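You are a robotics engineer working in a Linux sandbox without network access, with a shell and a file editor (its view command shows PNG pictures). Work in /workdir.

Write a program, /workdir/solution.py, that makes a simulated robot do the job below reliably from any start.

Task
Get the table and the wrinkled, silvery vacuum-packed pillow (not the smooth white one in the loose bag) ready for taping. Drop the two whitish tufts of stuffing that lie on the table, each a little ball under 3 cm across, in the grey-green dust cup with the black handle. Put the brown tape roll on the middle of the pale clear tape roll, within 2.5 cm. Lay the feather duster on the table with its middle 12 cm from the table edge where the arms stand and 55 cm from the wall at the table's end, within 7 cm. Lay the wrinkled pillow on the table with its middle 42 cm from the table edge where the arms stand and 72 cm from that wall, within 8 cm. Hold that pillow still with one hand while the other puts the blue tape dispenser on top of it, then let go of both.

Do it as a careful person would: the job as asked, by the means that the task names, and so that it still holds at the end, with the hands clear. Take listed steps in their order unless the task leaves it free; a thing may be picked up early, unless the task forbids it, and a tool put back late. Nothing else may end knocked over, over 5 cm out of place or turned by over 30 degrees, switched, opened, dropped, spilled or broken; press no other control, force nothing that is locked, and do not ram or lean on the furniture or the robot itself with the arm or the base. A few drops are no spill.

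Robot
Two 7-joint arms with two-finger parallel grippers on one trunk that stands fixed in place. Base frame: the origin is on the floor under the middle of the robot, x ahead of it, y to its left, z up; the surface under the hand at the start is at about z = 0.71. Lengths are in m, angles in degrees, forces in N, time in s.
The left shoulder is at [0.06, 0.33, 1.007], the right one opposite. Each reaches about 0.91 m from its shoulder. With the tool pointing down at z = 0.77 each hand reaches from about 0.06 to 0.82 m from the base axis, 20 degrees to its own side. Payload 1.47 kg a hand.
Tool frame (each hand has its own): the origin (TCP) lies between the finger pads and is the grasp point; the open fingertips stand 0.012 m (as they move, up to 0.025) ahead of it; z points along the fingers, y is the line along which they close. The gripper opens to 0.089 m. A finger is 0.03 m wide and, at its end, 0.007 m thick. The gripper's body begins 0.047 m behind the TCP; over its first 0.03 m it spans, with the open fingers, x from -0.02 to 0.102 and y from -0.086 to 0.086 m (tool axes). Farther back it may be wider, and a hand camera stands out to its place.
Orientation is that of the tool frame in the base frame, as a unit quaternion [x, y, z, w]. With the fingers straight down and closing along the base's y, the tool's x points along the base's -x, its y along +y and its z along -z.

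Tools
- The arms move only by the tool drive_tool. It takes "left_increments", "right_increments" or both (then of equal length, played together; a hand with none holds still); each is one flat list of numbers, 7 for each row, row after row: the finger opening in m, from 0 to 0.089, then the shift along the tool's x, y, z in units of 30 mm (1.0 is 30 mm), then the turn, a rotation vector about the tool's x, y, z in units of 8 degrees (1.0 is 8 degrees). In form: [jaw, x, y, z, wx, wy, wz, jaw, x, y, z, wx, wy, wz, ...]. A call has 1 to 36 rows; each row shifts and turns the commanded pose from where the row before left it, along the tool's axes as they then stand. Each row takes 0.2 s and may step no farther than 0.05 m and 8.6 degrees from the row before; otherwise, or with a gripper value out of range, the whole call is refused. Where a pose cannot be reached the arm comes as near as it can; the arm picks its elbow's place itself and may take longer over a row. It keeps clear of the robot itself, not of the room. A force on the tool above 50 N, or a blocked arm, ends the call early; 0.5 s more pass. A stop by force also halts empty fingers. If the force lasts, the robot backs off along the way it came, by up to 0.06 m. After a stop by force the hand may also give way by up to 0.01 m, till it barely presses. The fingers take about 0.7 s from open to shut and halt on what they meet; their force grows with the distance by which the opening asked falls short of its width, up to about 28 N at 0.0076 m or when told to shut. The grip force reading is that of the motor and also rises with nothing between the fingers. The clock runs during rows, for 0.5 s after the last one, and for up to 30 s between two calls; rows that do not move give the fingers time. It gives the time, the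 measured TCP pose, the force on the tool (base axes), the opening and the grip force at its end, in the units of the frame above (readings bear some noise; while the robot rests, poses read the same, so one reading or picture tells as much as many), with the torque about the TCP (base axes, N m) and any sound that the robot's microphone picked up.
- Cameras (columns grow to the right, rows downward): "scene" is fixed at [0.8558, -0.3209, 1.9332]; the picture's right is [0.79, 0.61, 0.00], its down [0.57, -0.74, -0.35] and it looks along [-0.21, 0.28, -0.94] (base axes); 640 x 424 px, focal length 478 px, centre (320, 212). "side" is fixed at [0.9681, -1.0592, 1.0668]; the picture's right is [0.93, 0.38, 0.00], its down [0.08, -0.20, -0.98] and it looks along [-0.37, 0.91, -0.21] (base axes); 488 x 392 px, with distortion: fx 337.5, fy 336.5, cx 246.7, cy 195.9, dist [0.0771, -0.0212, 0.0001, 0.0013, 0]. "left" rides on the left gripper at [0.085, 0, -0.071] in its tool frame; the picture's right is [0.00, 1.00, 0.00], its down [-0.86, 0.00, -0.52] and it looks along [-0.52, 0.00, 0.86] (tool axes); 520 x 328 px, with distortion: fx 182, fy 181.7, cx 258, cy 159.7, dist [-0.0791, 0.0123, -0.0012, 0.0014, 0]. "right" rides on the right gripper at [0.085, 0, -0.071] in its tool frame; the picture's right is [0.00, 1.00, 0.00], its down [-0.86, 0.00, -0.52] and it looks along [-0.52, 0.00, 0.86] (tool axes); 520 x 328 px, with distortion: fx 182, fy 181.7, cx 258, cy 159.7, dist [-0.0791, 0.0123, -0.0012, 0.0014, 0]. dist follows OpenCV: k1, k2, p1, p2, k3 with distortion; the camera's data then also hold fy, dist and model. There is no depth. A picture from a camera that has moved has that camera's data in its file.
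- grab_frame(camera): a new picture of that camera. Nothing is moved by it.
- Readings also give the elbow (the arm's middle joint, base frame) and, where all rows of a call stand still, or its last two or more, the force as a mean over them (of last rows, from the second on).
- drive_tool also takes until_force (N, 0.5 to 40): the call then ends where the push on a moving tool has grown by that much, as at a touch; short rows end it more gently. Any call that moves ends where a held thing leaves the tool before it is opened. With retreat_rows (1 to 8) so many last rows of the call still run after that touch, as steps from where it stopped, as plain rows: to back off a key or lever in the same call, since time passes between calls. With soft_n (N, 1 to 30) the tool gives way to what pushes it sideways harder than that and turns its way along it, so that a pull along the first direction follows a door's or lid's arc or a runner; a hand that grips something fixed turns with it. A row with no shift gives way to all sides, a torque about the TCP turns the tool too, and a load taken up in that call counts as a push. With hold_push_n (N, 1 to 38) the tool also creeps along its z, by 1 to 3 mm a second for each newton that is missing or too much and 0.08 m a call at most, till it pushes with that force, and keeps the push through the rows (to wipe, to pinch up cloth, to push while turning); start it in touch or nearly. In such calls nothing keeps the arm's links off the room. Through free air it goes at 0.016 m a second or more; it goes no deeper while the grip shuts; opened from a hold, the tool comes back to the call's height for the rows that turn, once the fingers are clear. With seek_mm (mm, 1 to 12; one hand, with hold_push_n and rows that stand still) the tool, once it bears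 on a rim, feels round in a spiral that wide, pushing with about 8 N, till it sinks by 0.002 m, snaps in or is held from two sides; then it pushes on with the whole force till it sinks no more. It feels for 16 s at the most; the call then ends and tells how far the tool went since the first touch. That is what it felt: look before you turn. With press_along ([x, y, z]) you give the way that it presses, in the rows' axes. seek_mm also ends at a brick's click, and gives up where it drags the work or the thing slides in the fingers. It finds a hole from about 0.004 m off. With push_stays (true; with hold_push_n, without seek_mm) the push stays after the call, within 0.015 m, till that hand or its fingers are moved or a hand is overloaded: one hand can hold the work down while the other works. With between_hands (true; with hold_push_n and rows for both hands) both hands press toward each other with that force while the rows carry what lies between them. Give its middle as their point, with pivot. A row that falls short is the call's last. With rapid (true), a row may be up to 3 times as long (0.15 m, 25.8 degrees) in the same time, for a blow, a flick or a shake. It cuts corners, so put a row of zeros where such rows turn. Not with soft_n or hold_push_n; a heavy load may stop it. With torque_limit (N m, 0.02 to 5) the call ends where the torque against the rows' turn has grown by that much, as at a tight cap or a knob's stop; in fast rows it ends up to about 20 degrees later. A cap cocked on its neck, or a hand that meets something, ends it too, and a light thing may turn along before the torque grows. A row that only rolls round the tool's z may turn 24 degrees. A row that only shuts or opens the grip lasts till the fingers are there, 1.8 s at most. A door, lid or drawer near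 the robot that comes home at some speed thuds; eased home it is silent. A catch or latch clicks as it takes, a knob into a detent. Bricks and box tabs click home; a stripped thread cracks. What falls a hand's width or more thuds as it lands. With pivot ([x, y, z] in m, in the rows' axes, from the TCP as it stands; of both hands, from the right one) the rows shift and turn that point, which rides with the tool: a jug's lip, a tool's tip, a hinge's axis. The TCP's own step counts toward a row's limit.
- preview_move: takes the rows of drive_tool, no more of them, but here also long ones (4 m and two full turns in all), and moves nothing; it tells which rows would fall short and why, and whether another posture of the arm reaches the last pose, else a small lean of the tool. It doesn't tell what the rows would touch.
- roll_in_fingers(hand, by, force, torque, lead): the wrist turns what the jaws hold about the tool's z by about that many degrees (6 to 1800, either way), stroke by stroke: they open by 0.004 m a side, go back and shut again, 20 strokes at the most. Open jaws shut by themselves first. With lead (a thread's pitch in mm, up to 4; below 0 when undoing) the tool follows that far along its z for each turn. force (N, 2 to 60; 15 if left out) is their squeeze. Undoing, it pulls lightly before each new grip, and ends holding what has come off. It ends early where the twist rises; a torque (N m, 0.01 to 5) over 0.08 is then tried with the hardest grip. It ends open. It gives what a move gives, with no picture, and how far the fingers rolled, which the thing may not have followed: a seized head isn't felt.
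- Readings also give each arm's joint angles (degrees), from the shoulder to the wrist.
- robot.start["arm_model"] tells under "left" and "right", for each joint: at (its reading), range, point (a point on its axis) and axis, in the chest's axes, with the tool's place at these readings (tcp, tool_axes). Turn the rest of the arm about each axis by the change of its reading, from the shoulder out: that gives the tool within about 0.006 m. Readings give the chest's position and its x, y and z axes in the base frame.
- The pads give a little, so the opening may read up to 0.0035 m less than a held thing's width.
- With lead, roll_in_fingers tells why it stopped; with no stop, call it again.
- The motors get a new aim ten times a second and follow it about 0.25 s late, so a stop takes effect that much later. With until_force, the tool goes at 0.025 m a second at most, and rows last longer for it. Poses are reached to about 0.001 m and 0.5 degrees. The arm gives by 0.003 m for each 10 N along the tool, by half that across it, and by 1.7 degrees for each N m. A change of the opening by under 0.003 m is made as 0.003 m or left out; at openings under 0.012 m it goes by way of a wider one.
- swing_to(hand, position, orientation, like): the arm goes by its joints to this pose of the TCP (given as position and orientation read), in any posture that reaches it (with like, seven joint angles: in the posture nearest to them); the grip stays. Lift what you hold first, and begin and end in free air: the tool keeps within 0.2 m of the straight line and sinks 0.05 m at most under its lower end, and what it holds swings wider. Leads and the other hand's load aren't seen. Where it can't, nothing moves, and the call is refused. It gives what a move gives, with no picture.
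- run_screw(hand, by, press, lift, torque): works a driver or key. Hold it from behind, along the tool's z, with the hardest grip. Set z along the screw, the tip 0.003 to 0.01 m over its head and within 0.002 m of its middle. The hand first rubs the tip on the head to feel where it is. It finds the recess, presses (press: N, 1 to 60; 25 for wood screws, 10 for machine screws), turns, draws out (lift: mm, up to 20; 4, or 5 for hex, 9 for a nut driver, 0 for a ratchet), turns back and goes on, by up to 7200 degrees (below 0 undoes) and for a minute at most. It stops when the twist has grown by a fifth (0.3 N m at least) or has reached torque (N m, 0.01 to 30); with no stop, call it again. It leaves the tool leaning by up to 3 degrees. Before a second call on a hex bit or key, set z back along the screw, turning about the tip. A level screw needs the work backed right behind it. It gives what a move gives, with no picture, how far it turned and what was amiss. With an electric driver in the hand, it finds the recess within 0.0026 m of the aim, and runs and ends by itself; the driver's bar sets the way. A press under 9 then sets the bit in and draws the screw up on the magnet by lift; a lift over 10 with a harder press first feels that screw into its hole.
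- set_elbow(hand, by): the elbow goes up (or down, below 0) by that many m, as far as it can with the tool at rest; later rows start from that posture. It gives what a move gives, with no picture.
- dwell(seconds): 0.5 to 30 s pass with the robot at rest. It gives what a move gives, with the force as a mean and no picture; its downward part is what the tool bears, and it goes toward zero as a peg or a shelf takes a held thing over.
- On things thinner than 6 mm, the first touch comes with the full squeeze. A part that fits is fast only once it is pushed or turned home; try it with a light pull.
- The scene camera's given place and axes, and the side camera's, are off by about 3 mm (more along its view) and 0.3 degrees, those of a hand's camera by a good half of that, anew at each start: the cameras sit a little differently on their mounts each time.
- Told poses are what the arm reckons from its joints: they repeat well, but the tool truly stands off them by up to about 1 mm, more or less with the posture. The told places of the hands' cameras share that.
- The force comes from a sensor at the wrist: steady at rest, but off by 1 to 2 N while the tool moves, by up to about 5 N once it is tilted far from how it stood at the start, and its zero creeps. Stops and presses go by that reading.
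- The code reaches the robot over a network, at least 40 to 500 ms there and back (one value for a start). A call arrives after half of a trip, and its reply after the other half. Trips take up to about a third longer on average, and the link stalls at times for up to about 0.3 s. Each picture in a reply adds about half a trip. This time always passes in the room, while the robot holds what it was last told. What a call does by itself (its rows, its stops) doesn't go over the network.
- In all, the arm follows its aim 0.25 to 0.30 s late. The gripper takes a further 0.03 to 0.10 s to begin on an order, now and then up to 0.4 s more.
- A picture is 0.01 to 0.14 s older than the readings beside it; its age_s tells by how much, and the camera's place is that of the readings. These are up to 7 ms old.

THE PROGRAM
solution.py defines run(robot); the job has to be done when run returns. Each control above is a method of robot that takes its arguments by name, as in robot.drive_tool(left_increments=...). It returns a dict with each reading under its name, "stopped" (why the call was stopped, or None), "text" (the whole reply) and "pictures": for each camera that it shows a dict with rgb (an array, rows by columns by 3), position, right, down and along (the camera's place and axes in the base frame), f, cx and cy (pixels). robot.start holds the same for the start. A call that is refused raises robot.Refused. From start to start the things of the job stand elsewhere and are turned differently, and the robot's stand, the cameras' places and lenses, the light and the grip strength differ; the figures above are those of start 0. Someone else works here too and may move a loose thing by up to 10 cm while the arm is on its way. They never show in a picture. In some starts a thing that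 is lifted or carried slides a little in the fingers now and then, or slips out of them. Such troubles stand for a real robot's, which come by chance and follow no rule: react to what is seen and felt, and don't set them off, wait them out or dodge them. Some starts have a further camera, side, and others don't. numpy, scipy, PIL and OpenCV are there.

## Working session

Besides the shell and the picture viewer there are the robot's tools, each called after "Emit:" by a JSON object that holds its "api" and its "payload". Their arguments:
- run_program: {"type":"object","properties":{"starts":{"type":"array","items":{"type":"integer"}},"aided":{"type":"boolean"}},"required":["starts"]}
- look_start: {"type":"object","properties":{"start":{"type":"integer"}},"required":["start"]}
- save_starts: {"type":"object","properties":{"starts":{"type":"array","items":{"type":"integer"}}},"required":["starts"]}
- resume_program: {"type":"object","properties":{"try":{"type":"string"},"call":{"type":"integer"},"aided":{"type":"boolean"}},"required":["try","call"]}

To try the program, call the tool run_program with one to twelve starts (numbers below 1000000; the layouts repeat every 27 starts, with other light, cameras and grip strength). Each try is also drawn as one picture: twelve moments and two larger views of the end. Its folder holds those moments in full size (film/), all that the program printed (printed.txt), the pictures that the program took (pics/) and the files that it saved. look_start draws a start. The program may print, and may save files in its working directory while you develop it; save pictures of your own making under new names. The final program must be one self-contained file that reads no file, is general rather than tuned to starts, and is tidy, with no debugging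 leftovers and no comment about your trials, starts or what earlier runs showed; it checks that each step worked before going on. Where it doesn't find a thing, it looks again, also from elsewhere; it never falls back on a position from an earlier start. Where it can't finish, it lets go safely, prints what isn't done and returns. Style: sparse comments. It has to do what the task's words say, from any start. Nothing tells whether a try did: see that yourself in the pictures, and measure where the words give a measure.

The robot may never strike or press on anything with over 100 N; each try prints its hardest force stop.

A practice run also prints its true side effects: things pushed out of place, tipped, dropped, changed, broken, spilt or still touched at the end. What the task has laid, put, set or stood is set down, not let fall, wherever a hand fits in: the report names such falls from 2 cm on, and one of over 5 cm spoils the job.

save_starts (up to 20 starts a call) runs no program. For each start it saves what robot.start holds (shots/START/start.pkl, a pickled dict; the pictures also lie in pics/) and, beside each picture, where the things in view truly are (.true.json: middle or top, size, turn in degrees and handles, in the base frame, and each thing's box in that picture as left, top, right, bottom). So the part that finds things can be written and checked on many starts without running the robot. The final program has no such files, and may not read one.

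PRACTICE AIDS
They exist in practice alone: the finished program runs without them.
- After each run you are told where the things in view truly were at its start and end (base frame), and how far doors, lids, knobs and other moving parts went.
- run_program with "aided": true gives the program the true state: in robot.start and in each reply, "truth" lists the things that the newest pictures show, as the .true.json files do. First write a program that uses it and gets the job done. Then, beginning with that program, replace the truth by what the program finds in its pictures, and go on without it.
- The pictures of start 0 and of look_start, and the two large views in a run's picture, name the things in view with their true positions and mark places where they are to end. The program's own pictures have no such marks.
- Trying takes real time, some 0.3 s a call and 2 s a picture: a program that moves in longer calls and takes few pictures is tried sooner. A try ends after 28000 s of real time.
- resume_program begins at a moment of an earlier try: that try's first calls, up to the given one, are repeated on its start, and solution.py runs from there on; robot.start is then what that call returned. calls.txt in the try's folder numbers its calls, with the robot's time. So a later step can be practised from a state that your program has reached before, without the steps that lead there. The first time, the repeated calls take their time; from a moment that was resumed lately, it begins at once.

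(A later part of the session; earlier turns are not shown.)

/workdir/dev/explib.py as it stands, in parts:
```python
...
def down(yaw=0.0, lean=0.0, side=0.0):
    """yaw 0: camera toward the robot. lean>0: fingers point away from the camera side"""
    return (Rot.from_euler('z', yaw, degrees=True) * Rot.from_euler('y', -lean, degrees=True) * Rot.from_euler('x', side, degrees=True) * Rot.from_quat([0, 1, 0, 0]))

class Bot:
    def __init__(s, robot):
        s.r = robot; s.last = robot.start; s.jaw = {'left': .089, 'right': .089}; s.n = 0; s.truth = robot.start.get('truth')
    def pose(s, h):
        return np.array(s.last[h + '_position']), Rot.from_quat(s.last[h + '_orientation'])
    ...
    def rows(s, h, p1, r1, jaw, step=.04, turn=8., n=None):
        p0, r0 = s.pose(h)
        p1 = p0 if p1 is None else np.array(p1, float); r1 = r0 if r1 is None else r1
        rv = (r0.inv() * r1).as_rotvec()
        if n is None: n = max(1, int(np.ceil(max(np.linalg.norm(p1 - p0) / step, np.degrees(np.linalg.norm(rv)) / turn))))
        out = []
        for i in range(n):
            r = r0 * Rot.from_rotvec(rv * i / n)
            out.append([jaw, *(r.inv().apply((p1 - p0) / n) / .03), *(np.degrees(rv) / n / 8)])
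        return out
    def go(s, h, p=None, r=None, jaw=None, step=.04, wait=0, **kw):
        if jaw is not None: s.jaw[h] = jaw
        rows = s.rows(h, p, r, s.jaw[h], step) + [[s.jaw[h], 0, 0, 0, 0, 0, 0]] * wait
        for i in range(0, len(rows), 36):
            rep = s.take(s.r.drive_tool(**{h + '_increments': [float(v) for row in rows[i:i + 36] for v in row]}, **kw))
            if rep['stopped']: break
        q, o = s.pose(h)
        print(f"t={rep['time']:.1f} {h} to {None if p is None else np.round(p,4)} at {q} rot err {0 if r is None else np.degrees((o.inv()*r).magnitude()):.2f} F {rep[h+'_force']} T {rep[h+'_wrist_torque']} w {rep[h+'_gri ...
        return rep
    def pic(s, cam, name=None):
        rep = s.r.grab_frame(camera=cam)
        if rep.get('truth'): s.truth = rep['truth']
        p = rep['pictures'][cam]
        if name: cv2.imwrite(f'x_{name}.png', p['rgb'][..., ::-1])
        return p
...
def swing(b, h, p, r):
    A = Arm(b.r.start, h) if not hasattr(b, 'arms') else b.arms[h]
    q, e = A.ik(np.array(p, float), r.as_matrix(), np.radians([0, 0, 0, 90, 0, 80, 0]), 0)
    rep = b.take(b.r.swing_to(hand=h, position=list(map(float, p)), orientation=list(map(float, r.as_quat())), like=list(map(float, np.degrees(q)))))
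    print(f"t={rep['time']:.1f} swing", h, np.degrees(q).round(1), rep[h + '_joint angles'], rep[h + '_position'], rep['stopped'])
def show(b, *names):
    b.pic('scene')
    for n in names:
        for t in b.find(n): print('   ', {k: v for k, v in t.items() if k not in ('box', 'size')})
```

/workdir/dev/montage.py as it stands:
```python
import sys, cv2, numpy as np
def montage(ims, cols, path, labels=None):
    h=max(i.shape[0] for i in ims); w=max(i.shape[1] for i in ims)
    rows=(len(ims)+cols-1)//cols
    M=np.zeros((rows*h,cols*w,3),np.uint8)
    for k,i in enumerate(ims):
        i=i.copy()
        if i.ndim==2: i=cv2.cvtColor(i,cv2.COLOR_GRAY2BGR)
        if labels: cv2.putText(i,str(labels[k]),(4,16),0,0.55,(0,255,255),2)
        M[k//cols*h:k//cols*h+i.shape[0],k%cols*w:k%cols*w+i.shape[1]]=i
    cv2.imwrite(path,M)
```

Emit:
{"api": "run_program", "payload": {"starts": [0], "aided": true}}

```text
start 0: the program ran to its end; ended at 36 s after 26 calls; force stops 0; side effects: duster is still touched; picture: runs/005_start0/film.png
truly, at the start (base frame, m): stuffing tuft middle [0.405, -0.268, 0.715], turned 31.0 degrees; dust cup middle [0.353, -0.454, 0.771], turned 63.0 degrees; stuffing tuft middle [0.658, -0.406, 0.715], turned -114.0 degrees; packing tape roll middle [0.55, 0.468, 0.734], turned 0.0 degrees; packing tape roll middle [0.322, 0.398, 0.734], turned -9.0 degrees; feather duster middle [0.93, 0.386, 0.727], turned -170.0 degrees; packing table back strip top [0.315, -0.25, 0.71], turned 90.0 degrees; vacuum-packed pillow middle [0.82, -0.059, 0.74]; packing table middle [0.64, -0.207, 0.355], turned 90.0 degrees; tape dispenser middle [0.38, 0.118, 0.74], turned 42.0 degrees; packing tape roll middle [0.403,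 0.095, 0.74], turned to 0.0 degrees (shut 0.0, open 360.0); tape brake middle [0.377, 0.066, 0.74], turned to -0.0 degrees (shut 0.0, open 2.0); shipping label middle [0.5, 0.14, 0.71], turned -98.0 degrees
truly, at the end (base frame, m): stuffing tuft middle [0.405, -0.268, 0.715], turned 31.0 degrees; dust cup middle [0.353, -0.454, 0.771], turned 63.0 degrees; stuffing tuft middle [0.658, -0.406, 0.715], turned -114.0 degrees; packing tape roll middle [0.55, 0.468, 0.734], turned 0.0 degrees; packing tape roll middle [0.322, 0.398, 0.734], turned -9.0 degrees; feather duster middle [0.734, 0.34, 0.834], turned -169.0 degrees; packing table back strip top [0.315, -0.25, 0.71], turned 90.0 degrees; vacuum-packed pillow middle [0.82, -0.059, 0.74]; packing table middle [0.64, -0.207, 0.355], turned 90.0 degrees; tape dispenser middle [0.38, 0.118, 0.74], turned 42.0 degrees; shipping label middle [0.5, 0.14, 0.71], turned -98.0 degrees; bag bundle middle [0.769, 0.548, 0.78]; packing tape roll middle [0.403, 0.095, 0.74], turned to 0.0 degrees (shut 0.0, open 360.0); tape brake middle [0.377, 0.066, 0.74], turned to -0.0 degrees (shut 0.0, open 2.0)
truly, parts that move: packing tape roll turns from 0 (shut) to 360 (open) degrees: 0 at the start, 0 to 0 on the way, 0 at the end; tape brake turns from 0 (shut) to 2 (open) degrees: -0 at the start, -0 to -0 on the way, -0 at the end
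t=3.9 swing left [  0.  -16.5   0.  128.4  -0.   68.1   0. ] [0.7, -16.3, -0.6, 128.2, -0.4, 68.2, 0.4] [0.4505, 0.3303, 1.0001] None
t=7.6 swing right [ -0.  -16.6  -0.  128.5   0.   68.1   0. ] [1.4, -16.4, -1.3, 128.3, -0.3, 68.2, 0.4] [0.4501, -0.3304, 1.0001] None
t=11.2 left to [0.7884 0.3609 0.8578] at [0.7885 0.3602 0.8582] rot err 0.35 F [-0.1, 0.7, 0.3] T [-0.12, -0.02, -0.05] w 0.0889 g 0.1 J [0.5, 43.2, -3.1, 80.6, -1.6, 34.3, 10.0] stop None pics []
t=13.8 left to [0.8252 0.3674 0.7651] at [0.8247 0.3677 0.7656] rot err 0.32 F [-0.5, 0.5, -0.2] T [-0.08, -0.07, -0.04] w 0.0889 g 0.1 J [-0.6, 60.5, -2.8, 65.7, -1.3, 32.0, 9.2] stop None pics []
t=17.3 left to [0.84  0.37  0.728] at [0.8405 0.3693 0.7283] rot err 0.36 F [0.4, -0.2, 2.2] T [-0.18, -0.07, -0.04] w 0.0889 g 0.1 J [-0.9, 69.8, -2.7, 54.7, -1.0, 33.8, 9.6] stop None pics []
    {'name': 'feather duster', 'centre': [0.93, 0.386, 0.727], 'yaw': -170.0, 'tilt': 2, 'foot_top_z': [0.696, 0.758]}
t=21.2 left to [0.84  0.37  0.728] at [0.8422 0.3677 0.7397] rot err 0.71 F [-4.1, -2.3, 13.4] T [-0.12, -0.08, 0.01] w 0.0389 g 25.2 J [-0.9, 68.6, -2.5, 55.4, -1.1, 33.7, 9.1] stop None pics []
    {'name': 'feather duster', 'centre': [0.937, 0.387, 0.727], 'yaw': -169.0, 'tilt': 2, 'foot_top_z': [0.696, 0.759]}
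t=24.6 left to [0.84  0.37  0.758] at [0.8371 0.3728 0.745 ] rot err 0.79 F [-0.5, 0.7, -0.7] T [-0.11, -0.05, -0.05] w 0.0374 g 22.1 J [-0.8, 67.0, -3.2, 56.8, -1.3, 35.0, 9.6] stop None pics []
    {'name': 'feather duster', 'centre': [0.931, 0.392, 0.731], 'yaw': -168.0, 'tilt': 3, 'foot_top_z': [0.697, 0.766]}
t=28.8 left to [0.81  0.37  0.818] at [0.81   0.3696 0.8179] rot err 0.26 F [-0.4, 0.4, -0.8] T [-0.07, -0.07, -0.03] w 0.0374 g 22.2 J [-0.3, 51.7, -3.1, 72.6, -1.3, 34.1, 9.3] stop None pics []
    {'name': 'feather duster', 'centre': [0.904, 0.39, 0.805], 'yaw': -168.0, 'tilt': 3, 'foot_top_z': [0.772, 0.838]}
t=34.6 left to [0.64  0.32  0.848] at [0.6404 0.3209 0.8475] rot err 0.32 F [-0.3, 0.6, -0.7] T [-0.11, -0.03, -0.05] w 0.0374 g 22.7 J [8.7, 19.0, -7.6, 122.3, -6.5, 17.6, 17.6] stop None pics []
    {'name': 'feather duster', 'centre': [0.734, 0.34, 0.834], 'yaw': -169.0, 'tilt': 3, 'foot_top_z': [0.801, 0.867]}
```

```bash
cd /workdir; cat > dev/show.py <<'EOF'
import sys,glob; sys.path.insert(0,'dev')
from montage import *
run=sorted(glob.glob('runs/*'))[-1] if sys.argv[1]=='-' else sorted(glob.glob(f'runs/{sys.argv[1]}_*'))[-1]
ns=sys.argv[4:]; sc=float(sys.argv[2])
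def f(n):
    g=glob.glob(f'{run}/x_{n}.png') or glob.glob(f'{run}/pics/{n}*.png') or glob.glob(f'{run}/film/{n}*.png')
    return cv2.resize(cv2.imread(g[0]),None,fx=sc,fy=sc,interpolation=cv2.INTER_CUBIC)
montage([f(n) for n in ns],int(sys.argv[3]),'view/a.png',ns)
EOF
python3 dev/show.py - 1 3 l0 r0 d0 d1 d3 d5 d6 s5 s6
```

```text
(no output)
```

View /workdir/view/a.png

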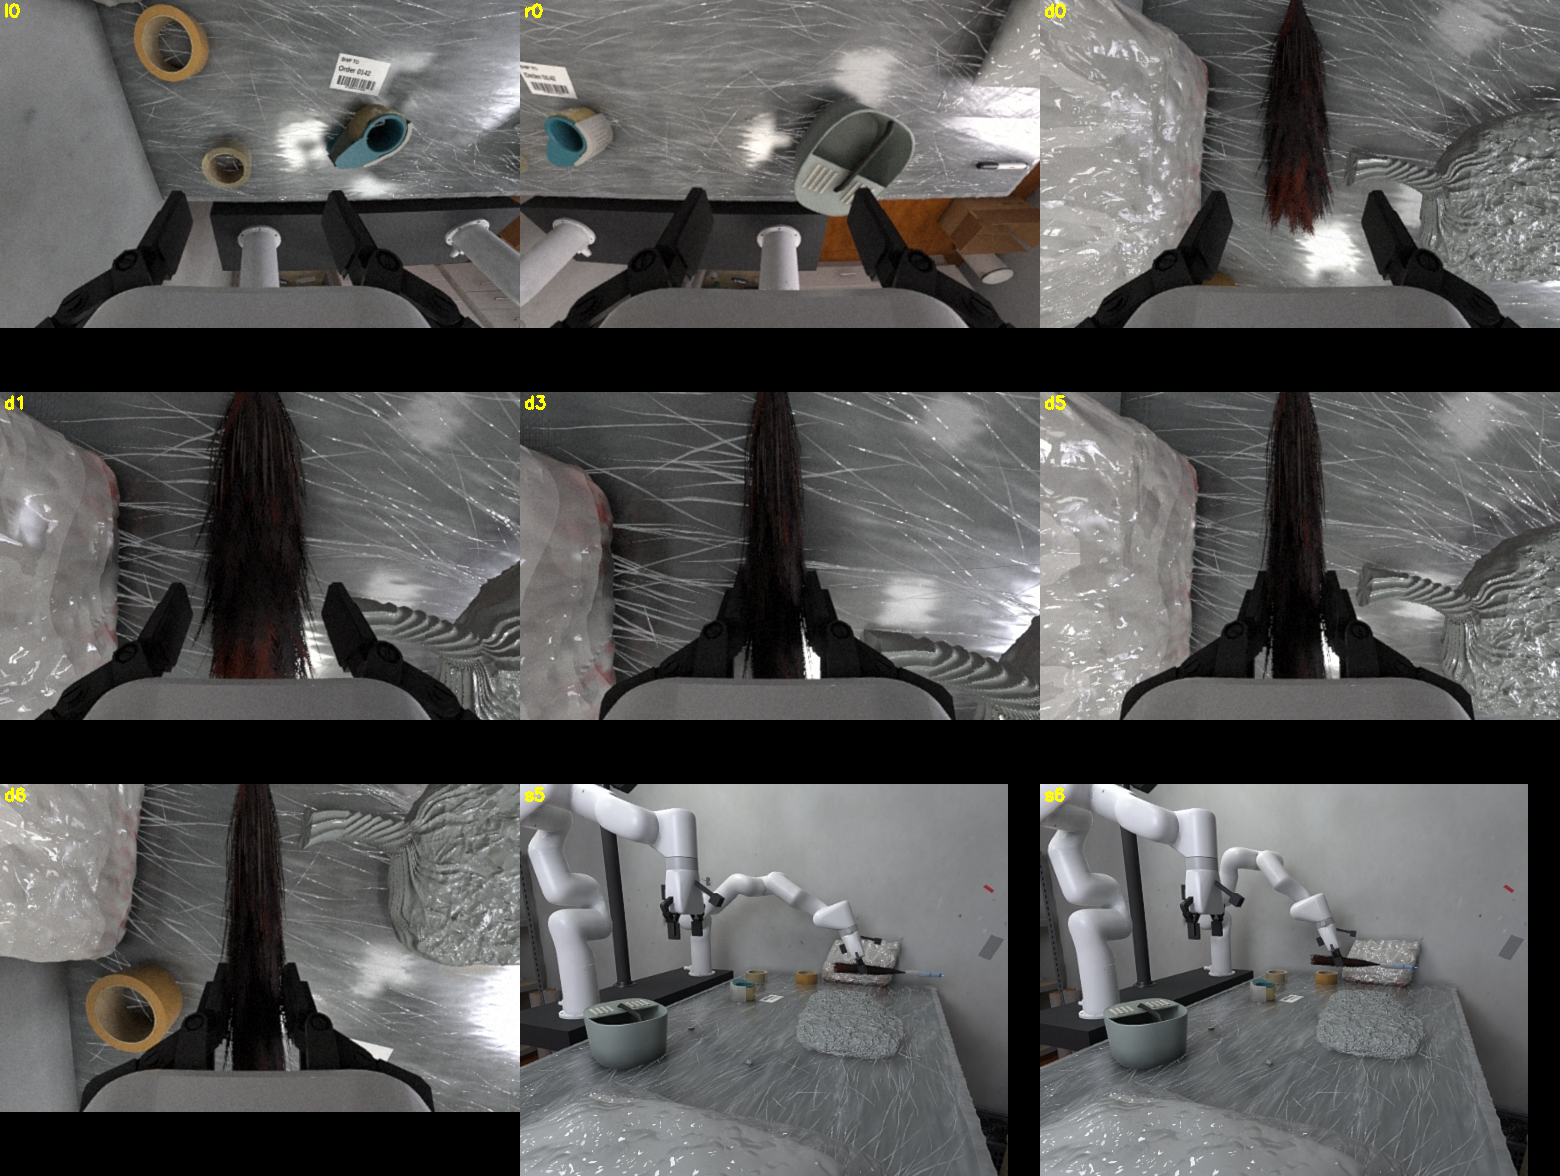

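```bash
cd /workdir; python3 - <<'EOF'
s=open('dev/explib.py').read()
s=s.replace("""        p0, r0 = s.pose(h)
        p1 = p0 if""","""        p0, r0 = s.cmd.get(h) or s.pose(h)
        p1 = p0 if""")
s=s.replace("s.n = 0;","s.n = 0; s.cmd = {};")
s=s.replace("""        out = []
        for i in range(n):
            r = r0""","""        out = []; s.aim = (p1, r1)
        for i in range(n):
            r = r0""")
s=s.replace("""        q, o = s.pose(h)
        print""","""        q, o = s.pose(h)
        s.cmd[h] = None if rep['stopped'] or 'hold_push_n' in kw else s.aim
        print""")
s=s.replace("""    print(f"t={rep['time']:.1f} swing""","""    b.cmd[h] = None
    print(f"t={rep['time']:.1f} swing""")
open('dev/explib.py','w').write(s)
EOF
cat > dev/e3.py <<'EOF'
def run(robot):
    b = Bot(robot)
    swing(b, 'left', [0.45, 0.33, 1.0], down(180))
    swing(b, 'right', [0.45, -0.33, 1.0], down(180))
    R = down(180 + 20, -15)
    z = R.as_matrix()[:, 2]
    p = np.array([0.80, -0.08, 0.78])
    b.go('right', p + [0, 0, .1], R); b.pic('right', 'p0')
    b.go('right', p + [0, 0, .03], R)
    b.go('right', p + [0, 0, -.04], R, step=.005, until_force=2); b.pic('right', 'p1')
    show(b, 'vacuum-packed pillow')
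    for k in range(3):
        b.go('right', b.pose('right')[0] + [0, 0, -.02], R, step=.003, until_force=4)
    b.pic('right', 'p2'); b.pic('side', 's2')
    show(b, 'vacuum-packed pillow')
    for k in range(3):
        b.go('right', b.pose('right')[0] + [-0.04, -0.01, 0], R, step=.01)
        show(b, 'vacuum-packed pillow')
    b.pic('right', 'p3'); b.pic('side', 's3')
    b.go('right', None, R, jaw=0.0, wait=6); b.pic('right', 'p4')
    show(b, 'vacuum-packed pillow')
    b.go('right', b.pose('right')[0] + [0, 0, 0.05], R, step=.01); b.pic('right', 'p5'); b.pic('side', 's5')
    show(b, 'vacuum-packed pillow')
EOF
cat dev/explib.py dev/e3.py > solution.py
```

```text
(no output)
```

Emit:
{"api": "run_program", "payload": {"starts": [0], "aided": true}}

```text
start 0: the program ran to its end; ended at 38 s after 29 calls; force stops 0; side effects: none; picture: runs/006_start0/film.png
truly, at the start (base frame, m): stuffing tuft middle [0.405, -0.268, 0.715], turned 31.0 degrees; dust cup middle [0.353, -0.454, 0.771], turned 63.0 degrees; stuffing tuft middle [0.658, -0.406, 0.715], turned -114.0 degrees; packing tape roll middle [0.55, 0.468, 0.734], turned 0.0 degrees; packing tape roll middle [0.322, 0.398, 0.734], turned -9.0 degrees; feather duster middle [0.93, 0.386, 0.727], turned -170.0 degrees; packing table back strip top [0.315, -0.25, 0.71], turned 90.0 degrees; vacuum-packed pillow middle [0.82, -0.059, 0.74]; packing table middle [0.64, -0.207, 0.355], turned 90.0 degrees; tape dispenser middle [0.38, 0.118, 0.74], turned 42.0 degrees; packing tape roll middle [0.403, 0.095, 0.74], turned to 0.0 degrees (shut 0.0, open 360.0); tape brake middle [0.377, 0.066, 0.74], turned to -0.0 degrees (shut 0.0, open 2.0); shipping label middle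 [0.5, 0.14, 0.71], turned -98.0 degrees
truly, at the end (base frame, m): stuffing tuft middle [0.405, -0.268, 0.715], turned 31.0 degrees; dust cup middle [0.353, -0.454, 0.771], turned 63.0 degrees; stuffing tuft middle [0.658, -0.406, 0.715], turned -114.0 degrees; packing tape roll middle [0.55, 0.468, 0.734], turned 0.0 degrees; packing tape roll middle [0.322, 0.398, 0.734], turned -9.0 degrees; feather duster middle [0.93, 0.386, 0.727], turned -170.0 degrees; packing table back strip top [0.315, -0.25, 0.71], turned 90.0 degrees; vacuum-packed pillow middle [0.706, -0.089, 0.74]; packing table middle [0.64, -0.207, 0.355], turned 90.0 degrees; tape dispenser middle [0.38, 0.118, 0.74], turned 42.0 degrees; shipping label middle [0.5, 0.14, 0.71], turned -98.0 degrees; packing tape roll middle [0.403, 0.095, 0.74], turned to 0.0 degrees (shut 0.0, open 360.0); tape brake middle [0.377, 0.066, 0.74], turned to -0.0 degrees (shut 0.0, open 2.0); bag bundle middle [0.769, 0.548, 0.78]
truly, parts that move: packing tape roll turns from 0 (shut) to 360 (open) degrees: 0 at the start, 0 to 0 on the way, 0 at the end; tape brake turns from 0 (shut) to 2 (open) degrees: -0 at the start, -0 to -0 on the way, -0 at the end
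F [-0.9, -1.1, 4.3] T [0.13, 0.07, 0.05] w 0.0889 g 0.2 J [17.1, 73.7, 4.4, 35.3, -4.3, 56.2, -0.5] stop stopped in row 4 (right hand): the force on the tool changed by as much as was asked; the commanded pose now lies on the row's line, as far along as the tool got pics []
    {'name': 'vacuum-packed pillow', 'centre': [0.82, -0.059, 0.74], 'corners': [[0.684, 0.144, 0.743], [0.756, -0.303, 0.744], [0.949, -0.288, 0.736], [0.817, 0.282, 0.71]], 'top_z': 0.775}
t=24.1 right to [ 0.761  -0.0898  0.7828] at [ 0.7609 -0.0888  0.7827] rot err 0.38 F [2.5, 0.2, 3.2] T [0.17, 0.05, -0.03] w 0.0889 g 0.2 J [16.3, 57.1, 4.3, 65.8, -4.7, 42.3, 1.6] stop None pics []
    {'name': 'vacuum-packed pillow', 'centre': [0.784, -0.067, 0.74], 'corners': [[0.647, 0.136, 0.742], [0.722, -0.312, 0.743], [0.916, -0.294, 0.736], [0.794, 0.271, 0.712]], 'top_z': 0.775}
t=26.2 right to [ 0.7209 -0.0988  0.7827] at [ 0.7208 -0.0982  0.7829] rot err 0.38 F [2.5, 0.4, 3.3] T [0.15, 0.04, -0.05] w 0.0889 g 0.1 J [16.1, 47.9, 4.2, 82.6, -5.0, 34.7, 2.7] stop None pics []
    {'name': 'vacuum-packed pillow', 'centre': [0.744, -0.076, 0.74], 'corners': [[0.607, 0.127, 0.742], [0.682, -0.32, 0.743], [0.875, -0.303, 0.736], [0.755, 0.262, 0.713]], 'top_z': 0.775}
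t=28.4 right to [ 0.6808 -0.1082  0.7829] at [ 0.6806 -0.1073  0.7833] rot err 0.38 F [2.5, 0.0, 2.7] T [0.18, 0.08, -0.02] w 0.0889 g 0.4 J [16.1, 40.5, 4.2, 95.9, -5.2, 28.9, 3.6] stop None pics []
    {'name': 'vacuum-packed pillow', 'centre': [0.704, -0.085, 0.74], 'corners': [[0.567, 0.118, 0.742], [0.642, -0.33, 0.743], [0.835, -0.312, 0.736], [0.714, 0.253, 0.713]], 'top_z': 0.775}
t=35.0 right to None at [ 0.6806 -0.1043  0.7869] rot err 0.19 F [-1.4, 0.6, 8.5] T [0.18, 0.0, 0.04] w 0.0 g 22.1 J [16.2, 40.1, 4.3, 95.9, -5.4, 28.9, 3.5] stop None pics []
    {'name': 'vacuum-packed pillow', 'centre': [0.706, -0.088, 0.74], 'corners': [[0.67, 0.255, 0.726], [0.644, -0.333, 0.744], [0.837, -0.316, 0.736], [0.699, 0.252, 0.71]], 'top_z': 0.775}
t=37.2 right to [ 0.6806 -0.1043  0.8369] at [ 0.6792 -0.105   0.8097] rot err 0.30 F [-0.4, -0.7, -0.4] T [0.1, -0.06, 0.01] w 0.0 g 22.3 J [16.2, 37.6, 4.4, 95.8, -5.2, 32.1, 3.5] stop stopped in row 4 (right hand): the held thing left the tool; the commanded pose is now the measured one pics []
    {'name': 'vacuum-packed pillow', 'centre': [0.706, -0.089, 0.74], 'corners': [[0.67, 0.255, 0.726], [0.644, -0.334, 0.743], [0.837, -0.316, 0.735], [0.699, 0.252, 0.71]], 'top_z': 0.775}
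```

```bash
cd /workdir; python3 dev/show.py - 1 3 p0 p1 p2 p3 p4 p5 s2 s3 s5
```

```text
(no output)
```

View /workdir/view/a.png

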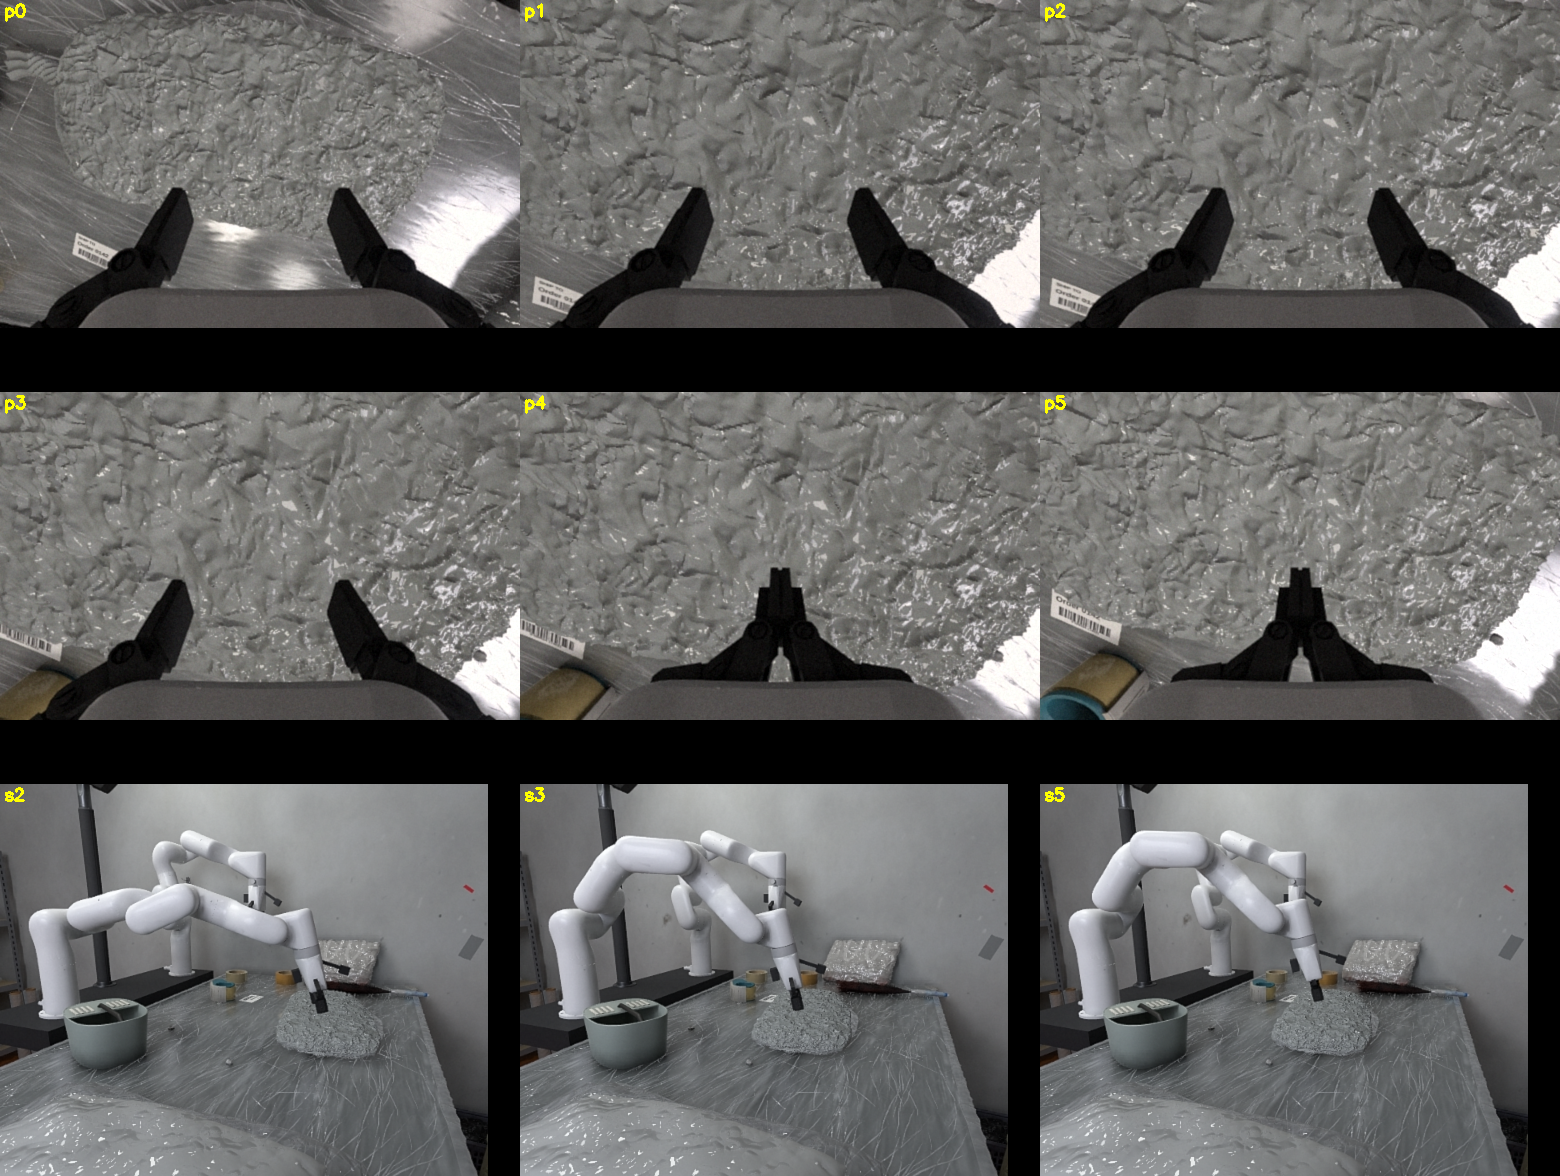

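```bash
cd /workdir
cat > dev/e4.py <<'EOF'
def run(robot):
    b = Bot(robot)
    swing(b, 'left', [0.45, 0.33, 1.0], down(180))
    swing(b, 'right', [0.45, -0.33, 1.0], down(180))
    R = down(180)
    for w in (.089, .07, .05, .03, .015, 0.0):
        b.go('right', [0.52, -0.15, 0.745], R, jaw=w, wait=3)
        b.go('right', [0.52, -0.15, 0.715], R, step=.002, until_force=1.5)
    b.go('right', [0.52, -0.15, 0.80], R, jaw=.05)
    b.go('right', [0.405, -0.268, 0.80], R); b.pic('right', 't0')
    b.go('right', [0.405, -0.268, 0.7365], R, step=.015); b.pic('right', 't1')
    for w in (.02, .014, .010, 0.006, 0):
        b.go('right', None, None, jaw=w, wait=2)
    b.pic('right', 't2')
    b.go('right', [0.405, -0.268, 0.87], R); b.pic('right', 't3')
    show(b, 'stuffing tuft')
    a = np.radians(63); u = np.array([np.cos(a), np.sin(a), 0]); v = np.array([-np.sin(a), np.cos(a), 0])
    p = np.array([0.353, -0.454, 0.87]) - v * .045 + u * .04
    R2 = down(180 - 27)
    b.go('right', p, R2); b.pic('right', 't4')
    b.go('right', p - [0, 0, .06], R2, step=.01, until_force=2); b.pic('right', 't5')
    b.go('right', None, None, jaw=.03, wait=4); b.pic('right', 't6')
    b.go('right', p, R2); b.pic('right', 't7')
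    show(b, 'stuffing tuft', 'dust cup')
    b.go('right', [0.4, -0.4, 1.0], R)
    # roll
    p = np.array([0.55, 0.468 - .045, 0.85])
    b.go('left', p, R, jaw=.05); b.pic('left', 'r0')
    b.go('left', p * [1, 1, 0] + [0, 0, .748], R, step=.015); b.pic('left', 'r1')
    b.go('left', None, None, jaw=0, wait=4); b.pic('left', 'r2')
    b.go('left', p * [1, 1, 0] + [0, 0, .82], R, step=.015); b.pic('left', 'r3')
    show(b, 'packing tape roll')
    p = np.array([0.322, 0.398 - .045, 0.82])
    b.go('left', p, R); b.pic('left', 'r4')
    b.go('left', p - [0, 0, .04], R, step=.003, until_force=2); b.pic('left', 'r5')
    b.go('left', None, None, jaw=0.04, wait=4)
    b.go('left', p + [0, 0, .06], R); b.pic('left', 'r6')
    show(b, 'packing tape roll')
EOF
cat dev/explib.py dev/e4.py > solution.py
```

```text
(no output)
```

Emit:
{"api": "run_program", "payload": {"starts": [0], "aided": true}}

```text
start 0: the program ran to its end; ended at 90 s after 55 calls; force stops 0; side effects: none; picture: runs/007_start0/film.png
truly, at the start (base frame, m): stuffing tuft middle [0.405, -0.268, 0.715], turned 31.0 degrees; dust cup middle [0.353, -0.454, 0.771], turned 63.0 degrees; stuffing tuft middle [0.658, -0.406, 0.715], turned -114.0 degrees; packing tape roll middle [0.55, 0.468, 0.734], turned 0.0 degrees; packing tape roll middle [0.322, 0.398, 0.734], turned -9.0 degrees; feather duster middle [0.93, 0.386, 0.727], turned -170.0 degrees; packing table back strip top [0.315, -0.25, 0.71], turned 90.0 degrees; vacuum-packed pillow middle [0.82, -0.059, 0.74]; packing table middle [0.64, -0.207, 0.355], turned 90.0 degrees; tape dispenser middle [0.38, 0.118, 0.74], turned 42.0 degrees; packing tape roll middle [0.403, 0.095, 0.74], turned to 0.0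 degrees (shut 0.0, open 360.0); tape brake middle [0.377, 0.066, 0.74], turned to -0.0 degrees (shut 0.0, open 2.0); shipping label middle [0.5, 0.14, 0.71], turned -98.0 degrees
truly, at the end (base frame, m): stuffing tuft middle [0.421, -0.425, 0.72], turned -70.0 degrees; dust cup middle [0.353, -0.454, 0.771], turned 63.0 degrees; stuffing tuft middle [0.658, -0.406, 0.715], turned -114.0 degrees; packing tape roll middle [0.322, 0.396, 0.782], turned 0.0 degrees; packing tape roll middle [0.322, 0.398, 0.734], turned -9.0 degrees; feather duster middle [0.93, 0.386, 0.727], turned -170.0 degrees; packing table back strip top [0.315, -0.25, 0.71], turned 90.0 degrees; vacuum-packed pillow middle [0.82, -0.059, 0.74]; packing table middle [0.64, -0.207, 0.355], turned 90.0 degrees; tape dispenser middle [0.38, 0.118, 0.74], turned 42.0 degrees; packing tape roll middle [0.403, 0.095, 0.74], turned to 0.0 degrees (shut 0.0, open 360.0); tape brake middle [0.377, 0.066, 0.74], turned to -0.0 degrees (shut 0.0, open 2.0); shipping label middle [0.5, 0.14, 0.71], turned -98.0 degrees
truly, parts that move: packing tape roll turns from 0 (shut) to 360 (open) degrees: 0 at the start, 0 to 0 on the way, 0 at the end; tape brake turns from 0 (shut) to 2 (open) degrees: -0 at the start, -0 to -0 on the way, -0 at the end
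ilt': 34, 'foot_top_z': [0.703, 0.727]}
    {'name': 'dust cup', 'centre': [0.353, -0.454, 0.771], 'yaw': 63.0, 'tilt': 0, 'foot_top_z': [0.71, 0.833]}
t=67.8 right to [ 0.4 -0.4  1. ] at [ 0.3991 -0.3998  1.0002] rot err 0.26 F [0.3, -0.3, -0.4] T [0.04, 0.06, 0.0] w 0.0295 g 0.1 J [-3.6, -25.7, -6.8, 136.0, -3.3, 69.4, -8.6] stop None pics []
t=69.8 left to [0.55  0.423 0.85 ] at [0.5501 0.4227 0.8504] rot err 0.34 F [0.2, -0.3, 0.2] T [0.04, 0.01, 0.0] w 0.05 g 0.2 J [-5.0, 14.3, -6.1, 119.6, 2.3, 46.5, -12.5] stop None pics []
t=72.3 left to [0.55  0.423 0.748] at [0.5497 0.4228 0.7469] rot err 0.26 F [-0.1, 0.2, -0.1] T [-0.02, -0.01, 0.0] w 0.05 g 0.0 J [-5.8, 26.7, -4.9, 121.9, 4.4, 31.8, -13.9] stop None pics []
t=74.9 left to None at [0.5497 0.4227 0.7474] rot err 0.00 F [0.1, 0.0, 0.2] T [0.0, 0.07, 0.01] w 0.018 g 28.0 J [-5.8, 26.6, -4.9, 122.0, 4.3, 31.7, -13.8] stop None pics []
t=77.1 left to [0.55  0.423 0.82 ] at [0.5496 0.4227 0.8201] rot err 0.38 F [0.1, -0.2, -1.9] T [-0.04, 0.03, 0.0] w 0.018 g 27.6 J [-5.3, 17.4, -5.7, 121.0, 2.9, 41.9, -13.0] stop None pics []
    {'name': 'packing tape roll', 'centre': [0.549, 0.466, 0.806], 'yaw': 0.0, 'tilt': 0, 'foot_top_z': [0.782, 0.83]}
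    {'name': 'packing tape roll', 'centre': [0.322, 0.398, 0.734], 'yaw': -9.0, 'tilt': 0, 'foot_top_z': [0.71, 0.758]}
t=80.7 left to [0.322 0.353 0.82 ] at [0.3215 0.3526 0.8198] rot err 0.16 F [0.1, 0.1, -1.6] T [-0.08, 0.01, 0.0] w 0.018 g 27.8 J [-2.7, -25.9, -2.7, 168.9, -2.1, 37.1, -3.4] stop None pics []
t=84.0 left to [0.322 0.353 0.78 ] at [0.3225 0.3526 0.7952] rot err 0.16 F [0.1, 0.2, 0.6] T [-0.09, 0.04, -0.01] w 0.018 g 27.5 J [-2.6, -19.7, -2.8, 169.9, -2.1, 30.0, -3.4] stop stopped in row 11 (left hand): the force on the tool changed by as much as was asked; the commanded pose now lies on the row's line, as far along as the tool got pics []
t=87.3 left to None at [0.3217 0.3521 0.795 ] rot err 0.00 F [0.2, 0.0, 0.0] T [0.0, 0.03, -0.01] w 0.0396 g 0.0 J [-2.6, -19.9, -2.7, 170.1, -2.1, 30.0, -3.4] stop None pics []
t=88.7 left to [0.322 0.353 0.88 ] at [0.3207 0.3533 0.8795] rot err 0.16 F [-0.2, 0.4, 0.1] T [-0.04, -0.01, -0.01] w 0.0396 g 0.0 J [-2.8, -36.8, -2.4, 164.2, -1.9, 52.5, -3.7] stop None pics []
    {'name': 'packing tape roll', 'centre': [0.322, 0.396, 0.782], 'yaw': 0.0, 'tilt': 0, 'foot_top_z': [0.758, 0.806]}
    {'name': 'packing tape roll', 'centre': [0.322, 0.398, 0.734], 'yaw': -9.0, 'tilt': 0, 'foot_top_z': [0.71, 0.758]}
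```

```bash
cd /workdir; sed -e 's/rot err [0-9.]* //; s/T \[[^]]*\] //; s/ pics \[\]//; s/J \[[^]]*\] //' $(ls -d runs/* | tail -1)/printed.txt | cut -c1-170 | grep -v "0.745\] at"; python3 dev/show.py - 1 3 t0 t1 t2 t4 t5 t7 r0 r3 r4 r5 r6
```

```text
t=3.9 swing left [  0.  -16.5   0.  128.4  -0.   68.1   0. ] [0.7, -16.3, -0.6, 128.2, -0.4, 68.2, 0.4] [0.4505, 0.3303, 1.0001] None
t=7.6 swing right [ -0.  -16.6  -0.  128.5   0.   68.1   0. ] [1.6, -16.2, -1.6, 128.1, -0.4, 68.3, 0.4] [0.4502, -0.3307, 0.9999] None
t=14.4 right to [ 0.52  -0.15   0.715] at [ 0.5209 -0.1498  0.7229] F [-0.5, 0.0, 0.5] w 0.0889 g 0.0 stop stopped in row 14 (right hand): the force on the tool changed b
t=18.8 right to [ 0.52  -0.15   0.715] at [ 0.5201 -0.1495  0.7294] F [-0.2, -0.1, 0.7] w 0.0698 g 0.0 stop stopped in row 10 (right hand): the force on the tool changed 
t=22.8 right to [ 0.52  -0.15   0.715] at [ 0.5201 -0.1502  0.7336] F [0.1, 0.1, 0.1] w 0.05 g 0.1 stop stopped in row 8 (right hand): the force on the tool changed by as
t=26.6 right to [ 0.52  -0.15   0.715] at [ 0.5194 -0.1504  0.7357] F [-0.1, 0.1, 0.2] w 0.0299 g 0.1 stop stopped in row 7 (right hand): the force on the tool changed by
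t=30.4 right to [ 0.52  -0.15   0.715] at [ 0.5202 -0.1497  0.7359] F [0.2, 0.0, 0.2] w 0.0148 g 0.1 stop stopped in row 7 (right hand): the force on the tool changed by 
t=34.2 right to [ 0.52  -0.15   0.715] at [ 0.5204 -0.1499  0.735 ] F [-0.4, 0.1, 0.1] w 0.0 g 22.7 stop stopped in row 7 (right hand): the force on the tool changed by a
t=35.4 right to [ 0.52 -0.15  0.8 ] at [ 0.519  -0.1511  0.8002] F [-0.5, -0.2, -0.1] w 0.05 g 0.1 stop None
t=37.2 right to [ 0.405 -0.268  0.8  ] at [ 0.4044 -0.2687  0.7993] F [-0.4, 0.3, 0.4] w 0.05 g 0.0 stop None
t=39.4 right to [ 0.405  -0.268   0.7365] at [ 0.4053 -0.2685  0.7356] F [-0.3, -0.1, 0.0] w 0.05 g 0.1 stop None
t=41.4 right to None at [ 0.405  -0.2685  0.7358] F [-0.3, -0.1, 0.1] w 0.0202 g 0.2 stop None
t=43.2 right to None at [ 0.405  -0.2685  0.7359] F [-0.3, 0.1, -0.1] w 0.0144 g 0.8 stop stopped in row 3 (right hand): the held thing left the tool; the commanded pose 
t=45.3 right to None at [ 0.405  -0.2685  0.736 ] F [0.0, 0.0, -0.2] w 0.0083 g 12.7 stop None
t=46.7 right to None at [ 0.405  -0.2685  0.736 ] F [-0.1, -0.2, -0.1] w 0.0083 g 12.3 stop None
t=52.9 right to None at [ 0.405  -0.2685  0.736 ] F [-0.1, 0.1, 0.0] w 0.0083 g 12.5 stop None
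t=54.9 right to [ 0.405 -0.268  0.87 ] at [ 0.404  -0.268   0.8699] F [-0.1, 0.1, -0.2] w 0.0083 g 12.7 stop None
    {'name': 'stuffing tuft', 'centre': [0.405, -0.268, 0.849], 'yaw': 34.0, 'tilt': 24, 'foot_top_z': [0.838, 0.861]}
    {'name': 'stuffing tuft', 'centre': [0.658, -0.406, 0.715], 'yaw': -114.0, 'tilt': 34, 'foot_top_z': [0.703, 0.727]}
t=57.6 right to [ 0.4113 -0.4388  0.87  ] at [ 0.4111 -0.4386  0.8702] F [0.4, 0.4, -0.7] w 0.0083 g 12.0 stop None
t=61.2 right to [ 0.4113 -0.4388  0.81  ] at [ 0.4108 -0.4386  0.8103] F [0.2, -0.1, -0.3] w 0.0083 g 11.8 stop None
t=63.8 right to None at [ 0.4108 -0.4386  0.8105] F [0.1, -0.2, -0.2] w 0.0295 g 0.1 stop None
t=65.3 right to [ 0.4113 -0.4388  0.87  ] at [ 0.4109 -0.4392  0.8708] F [0.1, -0.1, 0.0] w 0.0295 g 0.1 stop None
    {'name': 'stuffing tuft', 'centre': [0.421, -0.425, 0.72], 'yaw': -70.0, 'tilt': 132, 'foot_top_z': [0.705, 0.735]}
    {'name': 'stuffing tuft', 'centre': [0.658, -0.406, 0.715], 'yaw': -114.0, 'tilt': 34, 'foot_top_z': [0.703, 0.727]}
    {'name': 'dust cup', 'centre': [0.353, -0.454, 0.771], 'yaw': 63.0, 'tilt': 0, 'foot_top_z': [0.71, 0.833]}
t=67.8 right to [ 0.4 -0.4  1. ] at [ 0.3991 -0.3998  1.0002] F [0.3, -0.3, -0.4] w 0.0295 g 0.1 stop None
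t=69.8 left to [0.55  0.423 0.85 ] at [0.5501 0.4227 0.8504] F [0.2, -0.3, 0.2] w 0.05 g 0.2 stop None
t=72.3 left to [0.55  0.423 0.748] at [0.5497 0.4228 0.7469] F [-0.1, 0.2, -0.1] w 0.05 g 0.0 stop None
t=74.9 left to None at [0.5497 0.4227 0.7474] F [0.1, 0.0, 0.2] w 0.018 g 28.0 stop None
t=77.1 left to [0.55  0.423 0.82 ] at [0.5496 0.4227 0.8201] F [0.1, -0.2, -1.9] w 0.018 g 27.6 stop None
    {'name': 'packing tape roll', 'centre': [0.549, 0.466, 0.806], 'yaw': 0.0, 'tilt': 0, 'foot_top_z': [0.782, 0.83]}
    {'name': 'packing tape roll', 'centre': [0.322, 0.398, 0.734], 'yaw': -9.0, 'tilt': 0, 'foot_top_z': [0.71, 0.758]}
t=80.7 left to [0.322 0.353 0.82 ] at [0.3215 0.3526 0.8198] F [0.1, 0.1, -1.6] w 0.018 g 27.8 stop None
t=84.0 left to [0.322 0.353 0.78 ] at [0.3225 0.3526 0.7952] F [0.1, 0.2, 0.6] w 0.018 g 27.5 stop stopped in row 11 (left hand): the force on the tool changed by as much
t=87.3 left to None at [0.3217 0.3521 0.795 ] F [0.2, 0.0, 0.0] w 0.0396 g 0.0 stop None
t=88.7 left to [0.322 0.353 0.88 ] at [0.3207 0.3533 0.8795] F [-0.2, 0.4, 0.1] w 0.0396 g 0.0 stop None
    {'name': 'packing tape roll', 'centre': [0.322, 0.396, 0.782], 'yaw': 0.0, 'tilt': 0, 'foot_top_z': [0.758, 0.806]}
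    {'name': 'packing tape roll', 'centre': [0.322, 0.398, 0.734], 'yaw': -9.0, 'tilt': 0, 'foot_top_z': [0.71, 0.758]}
```

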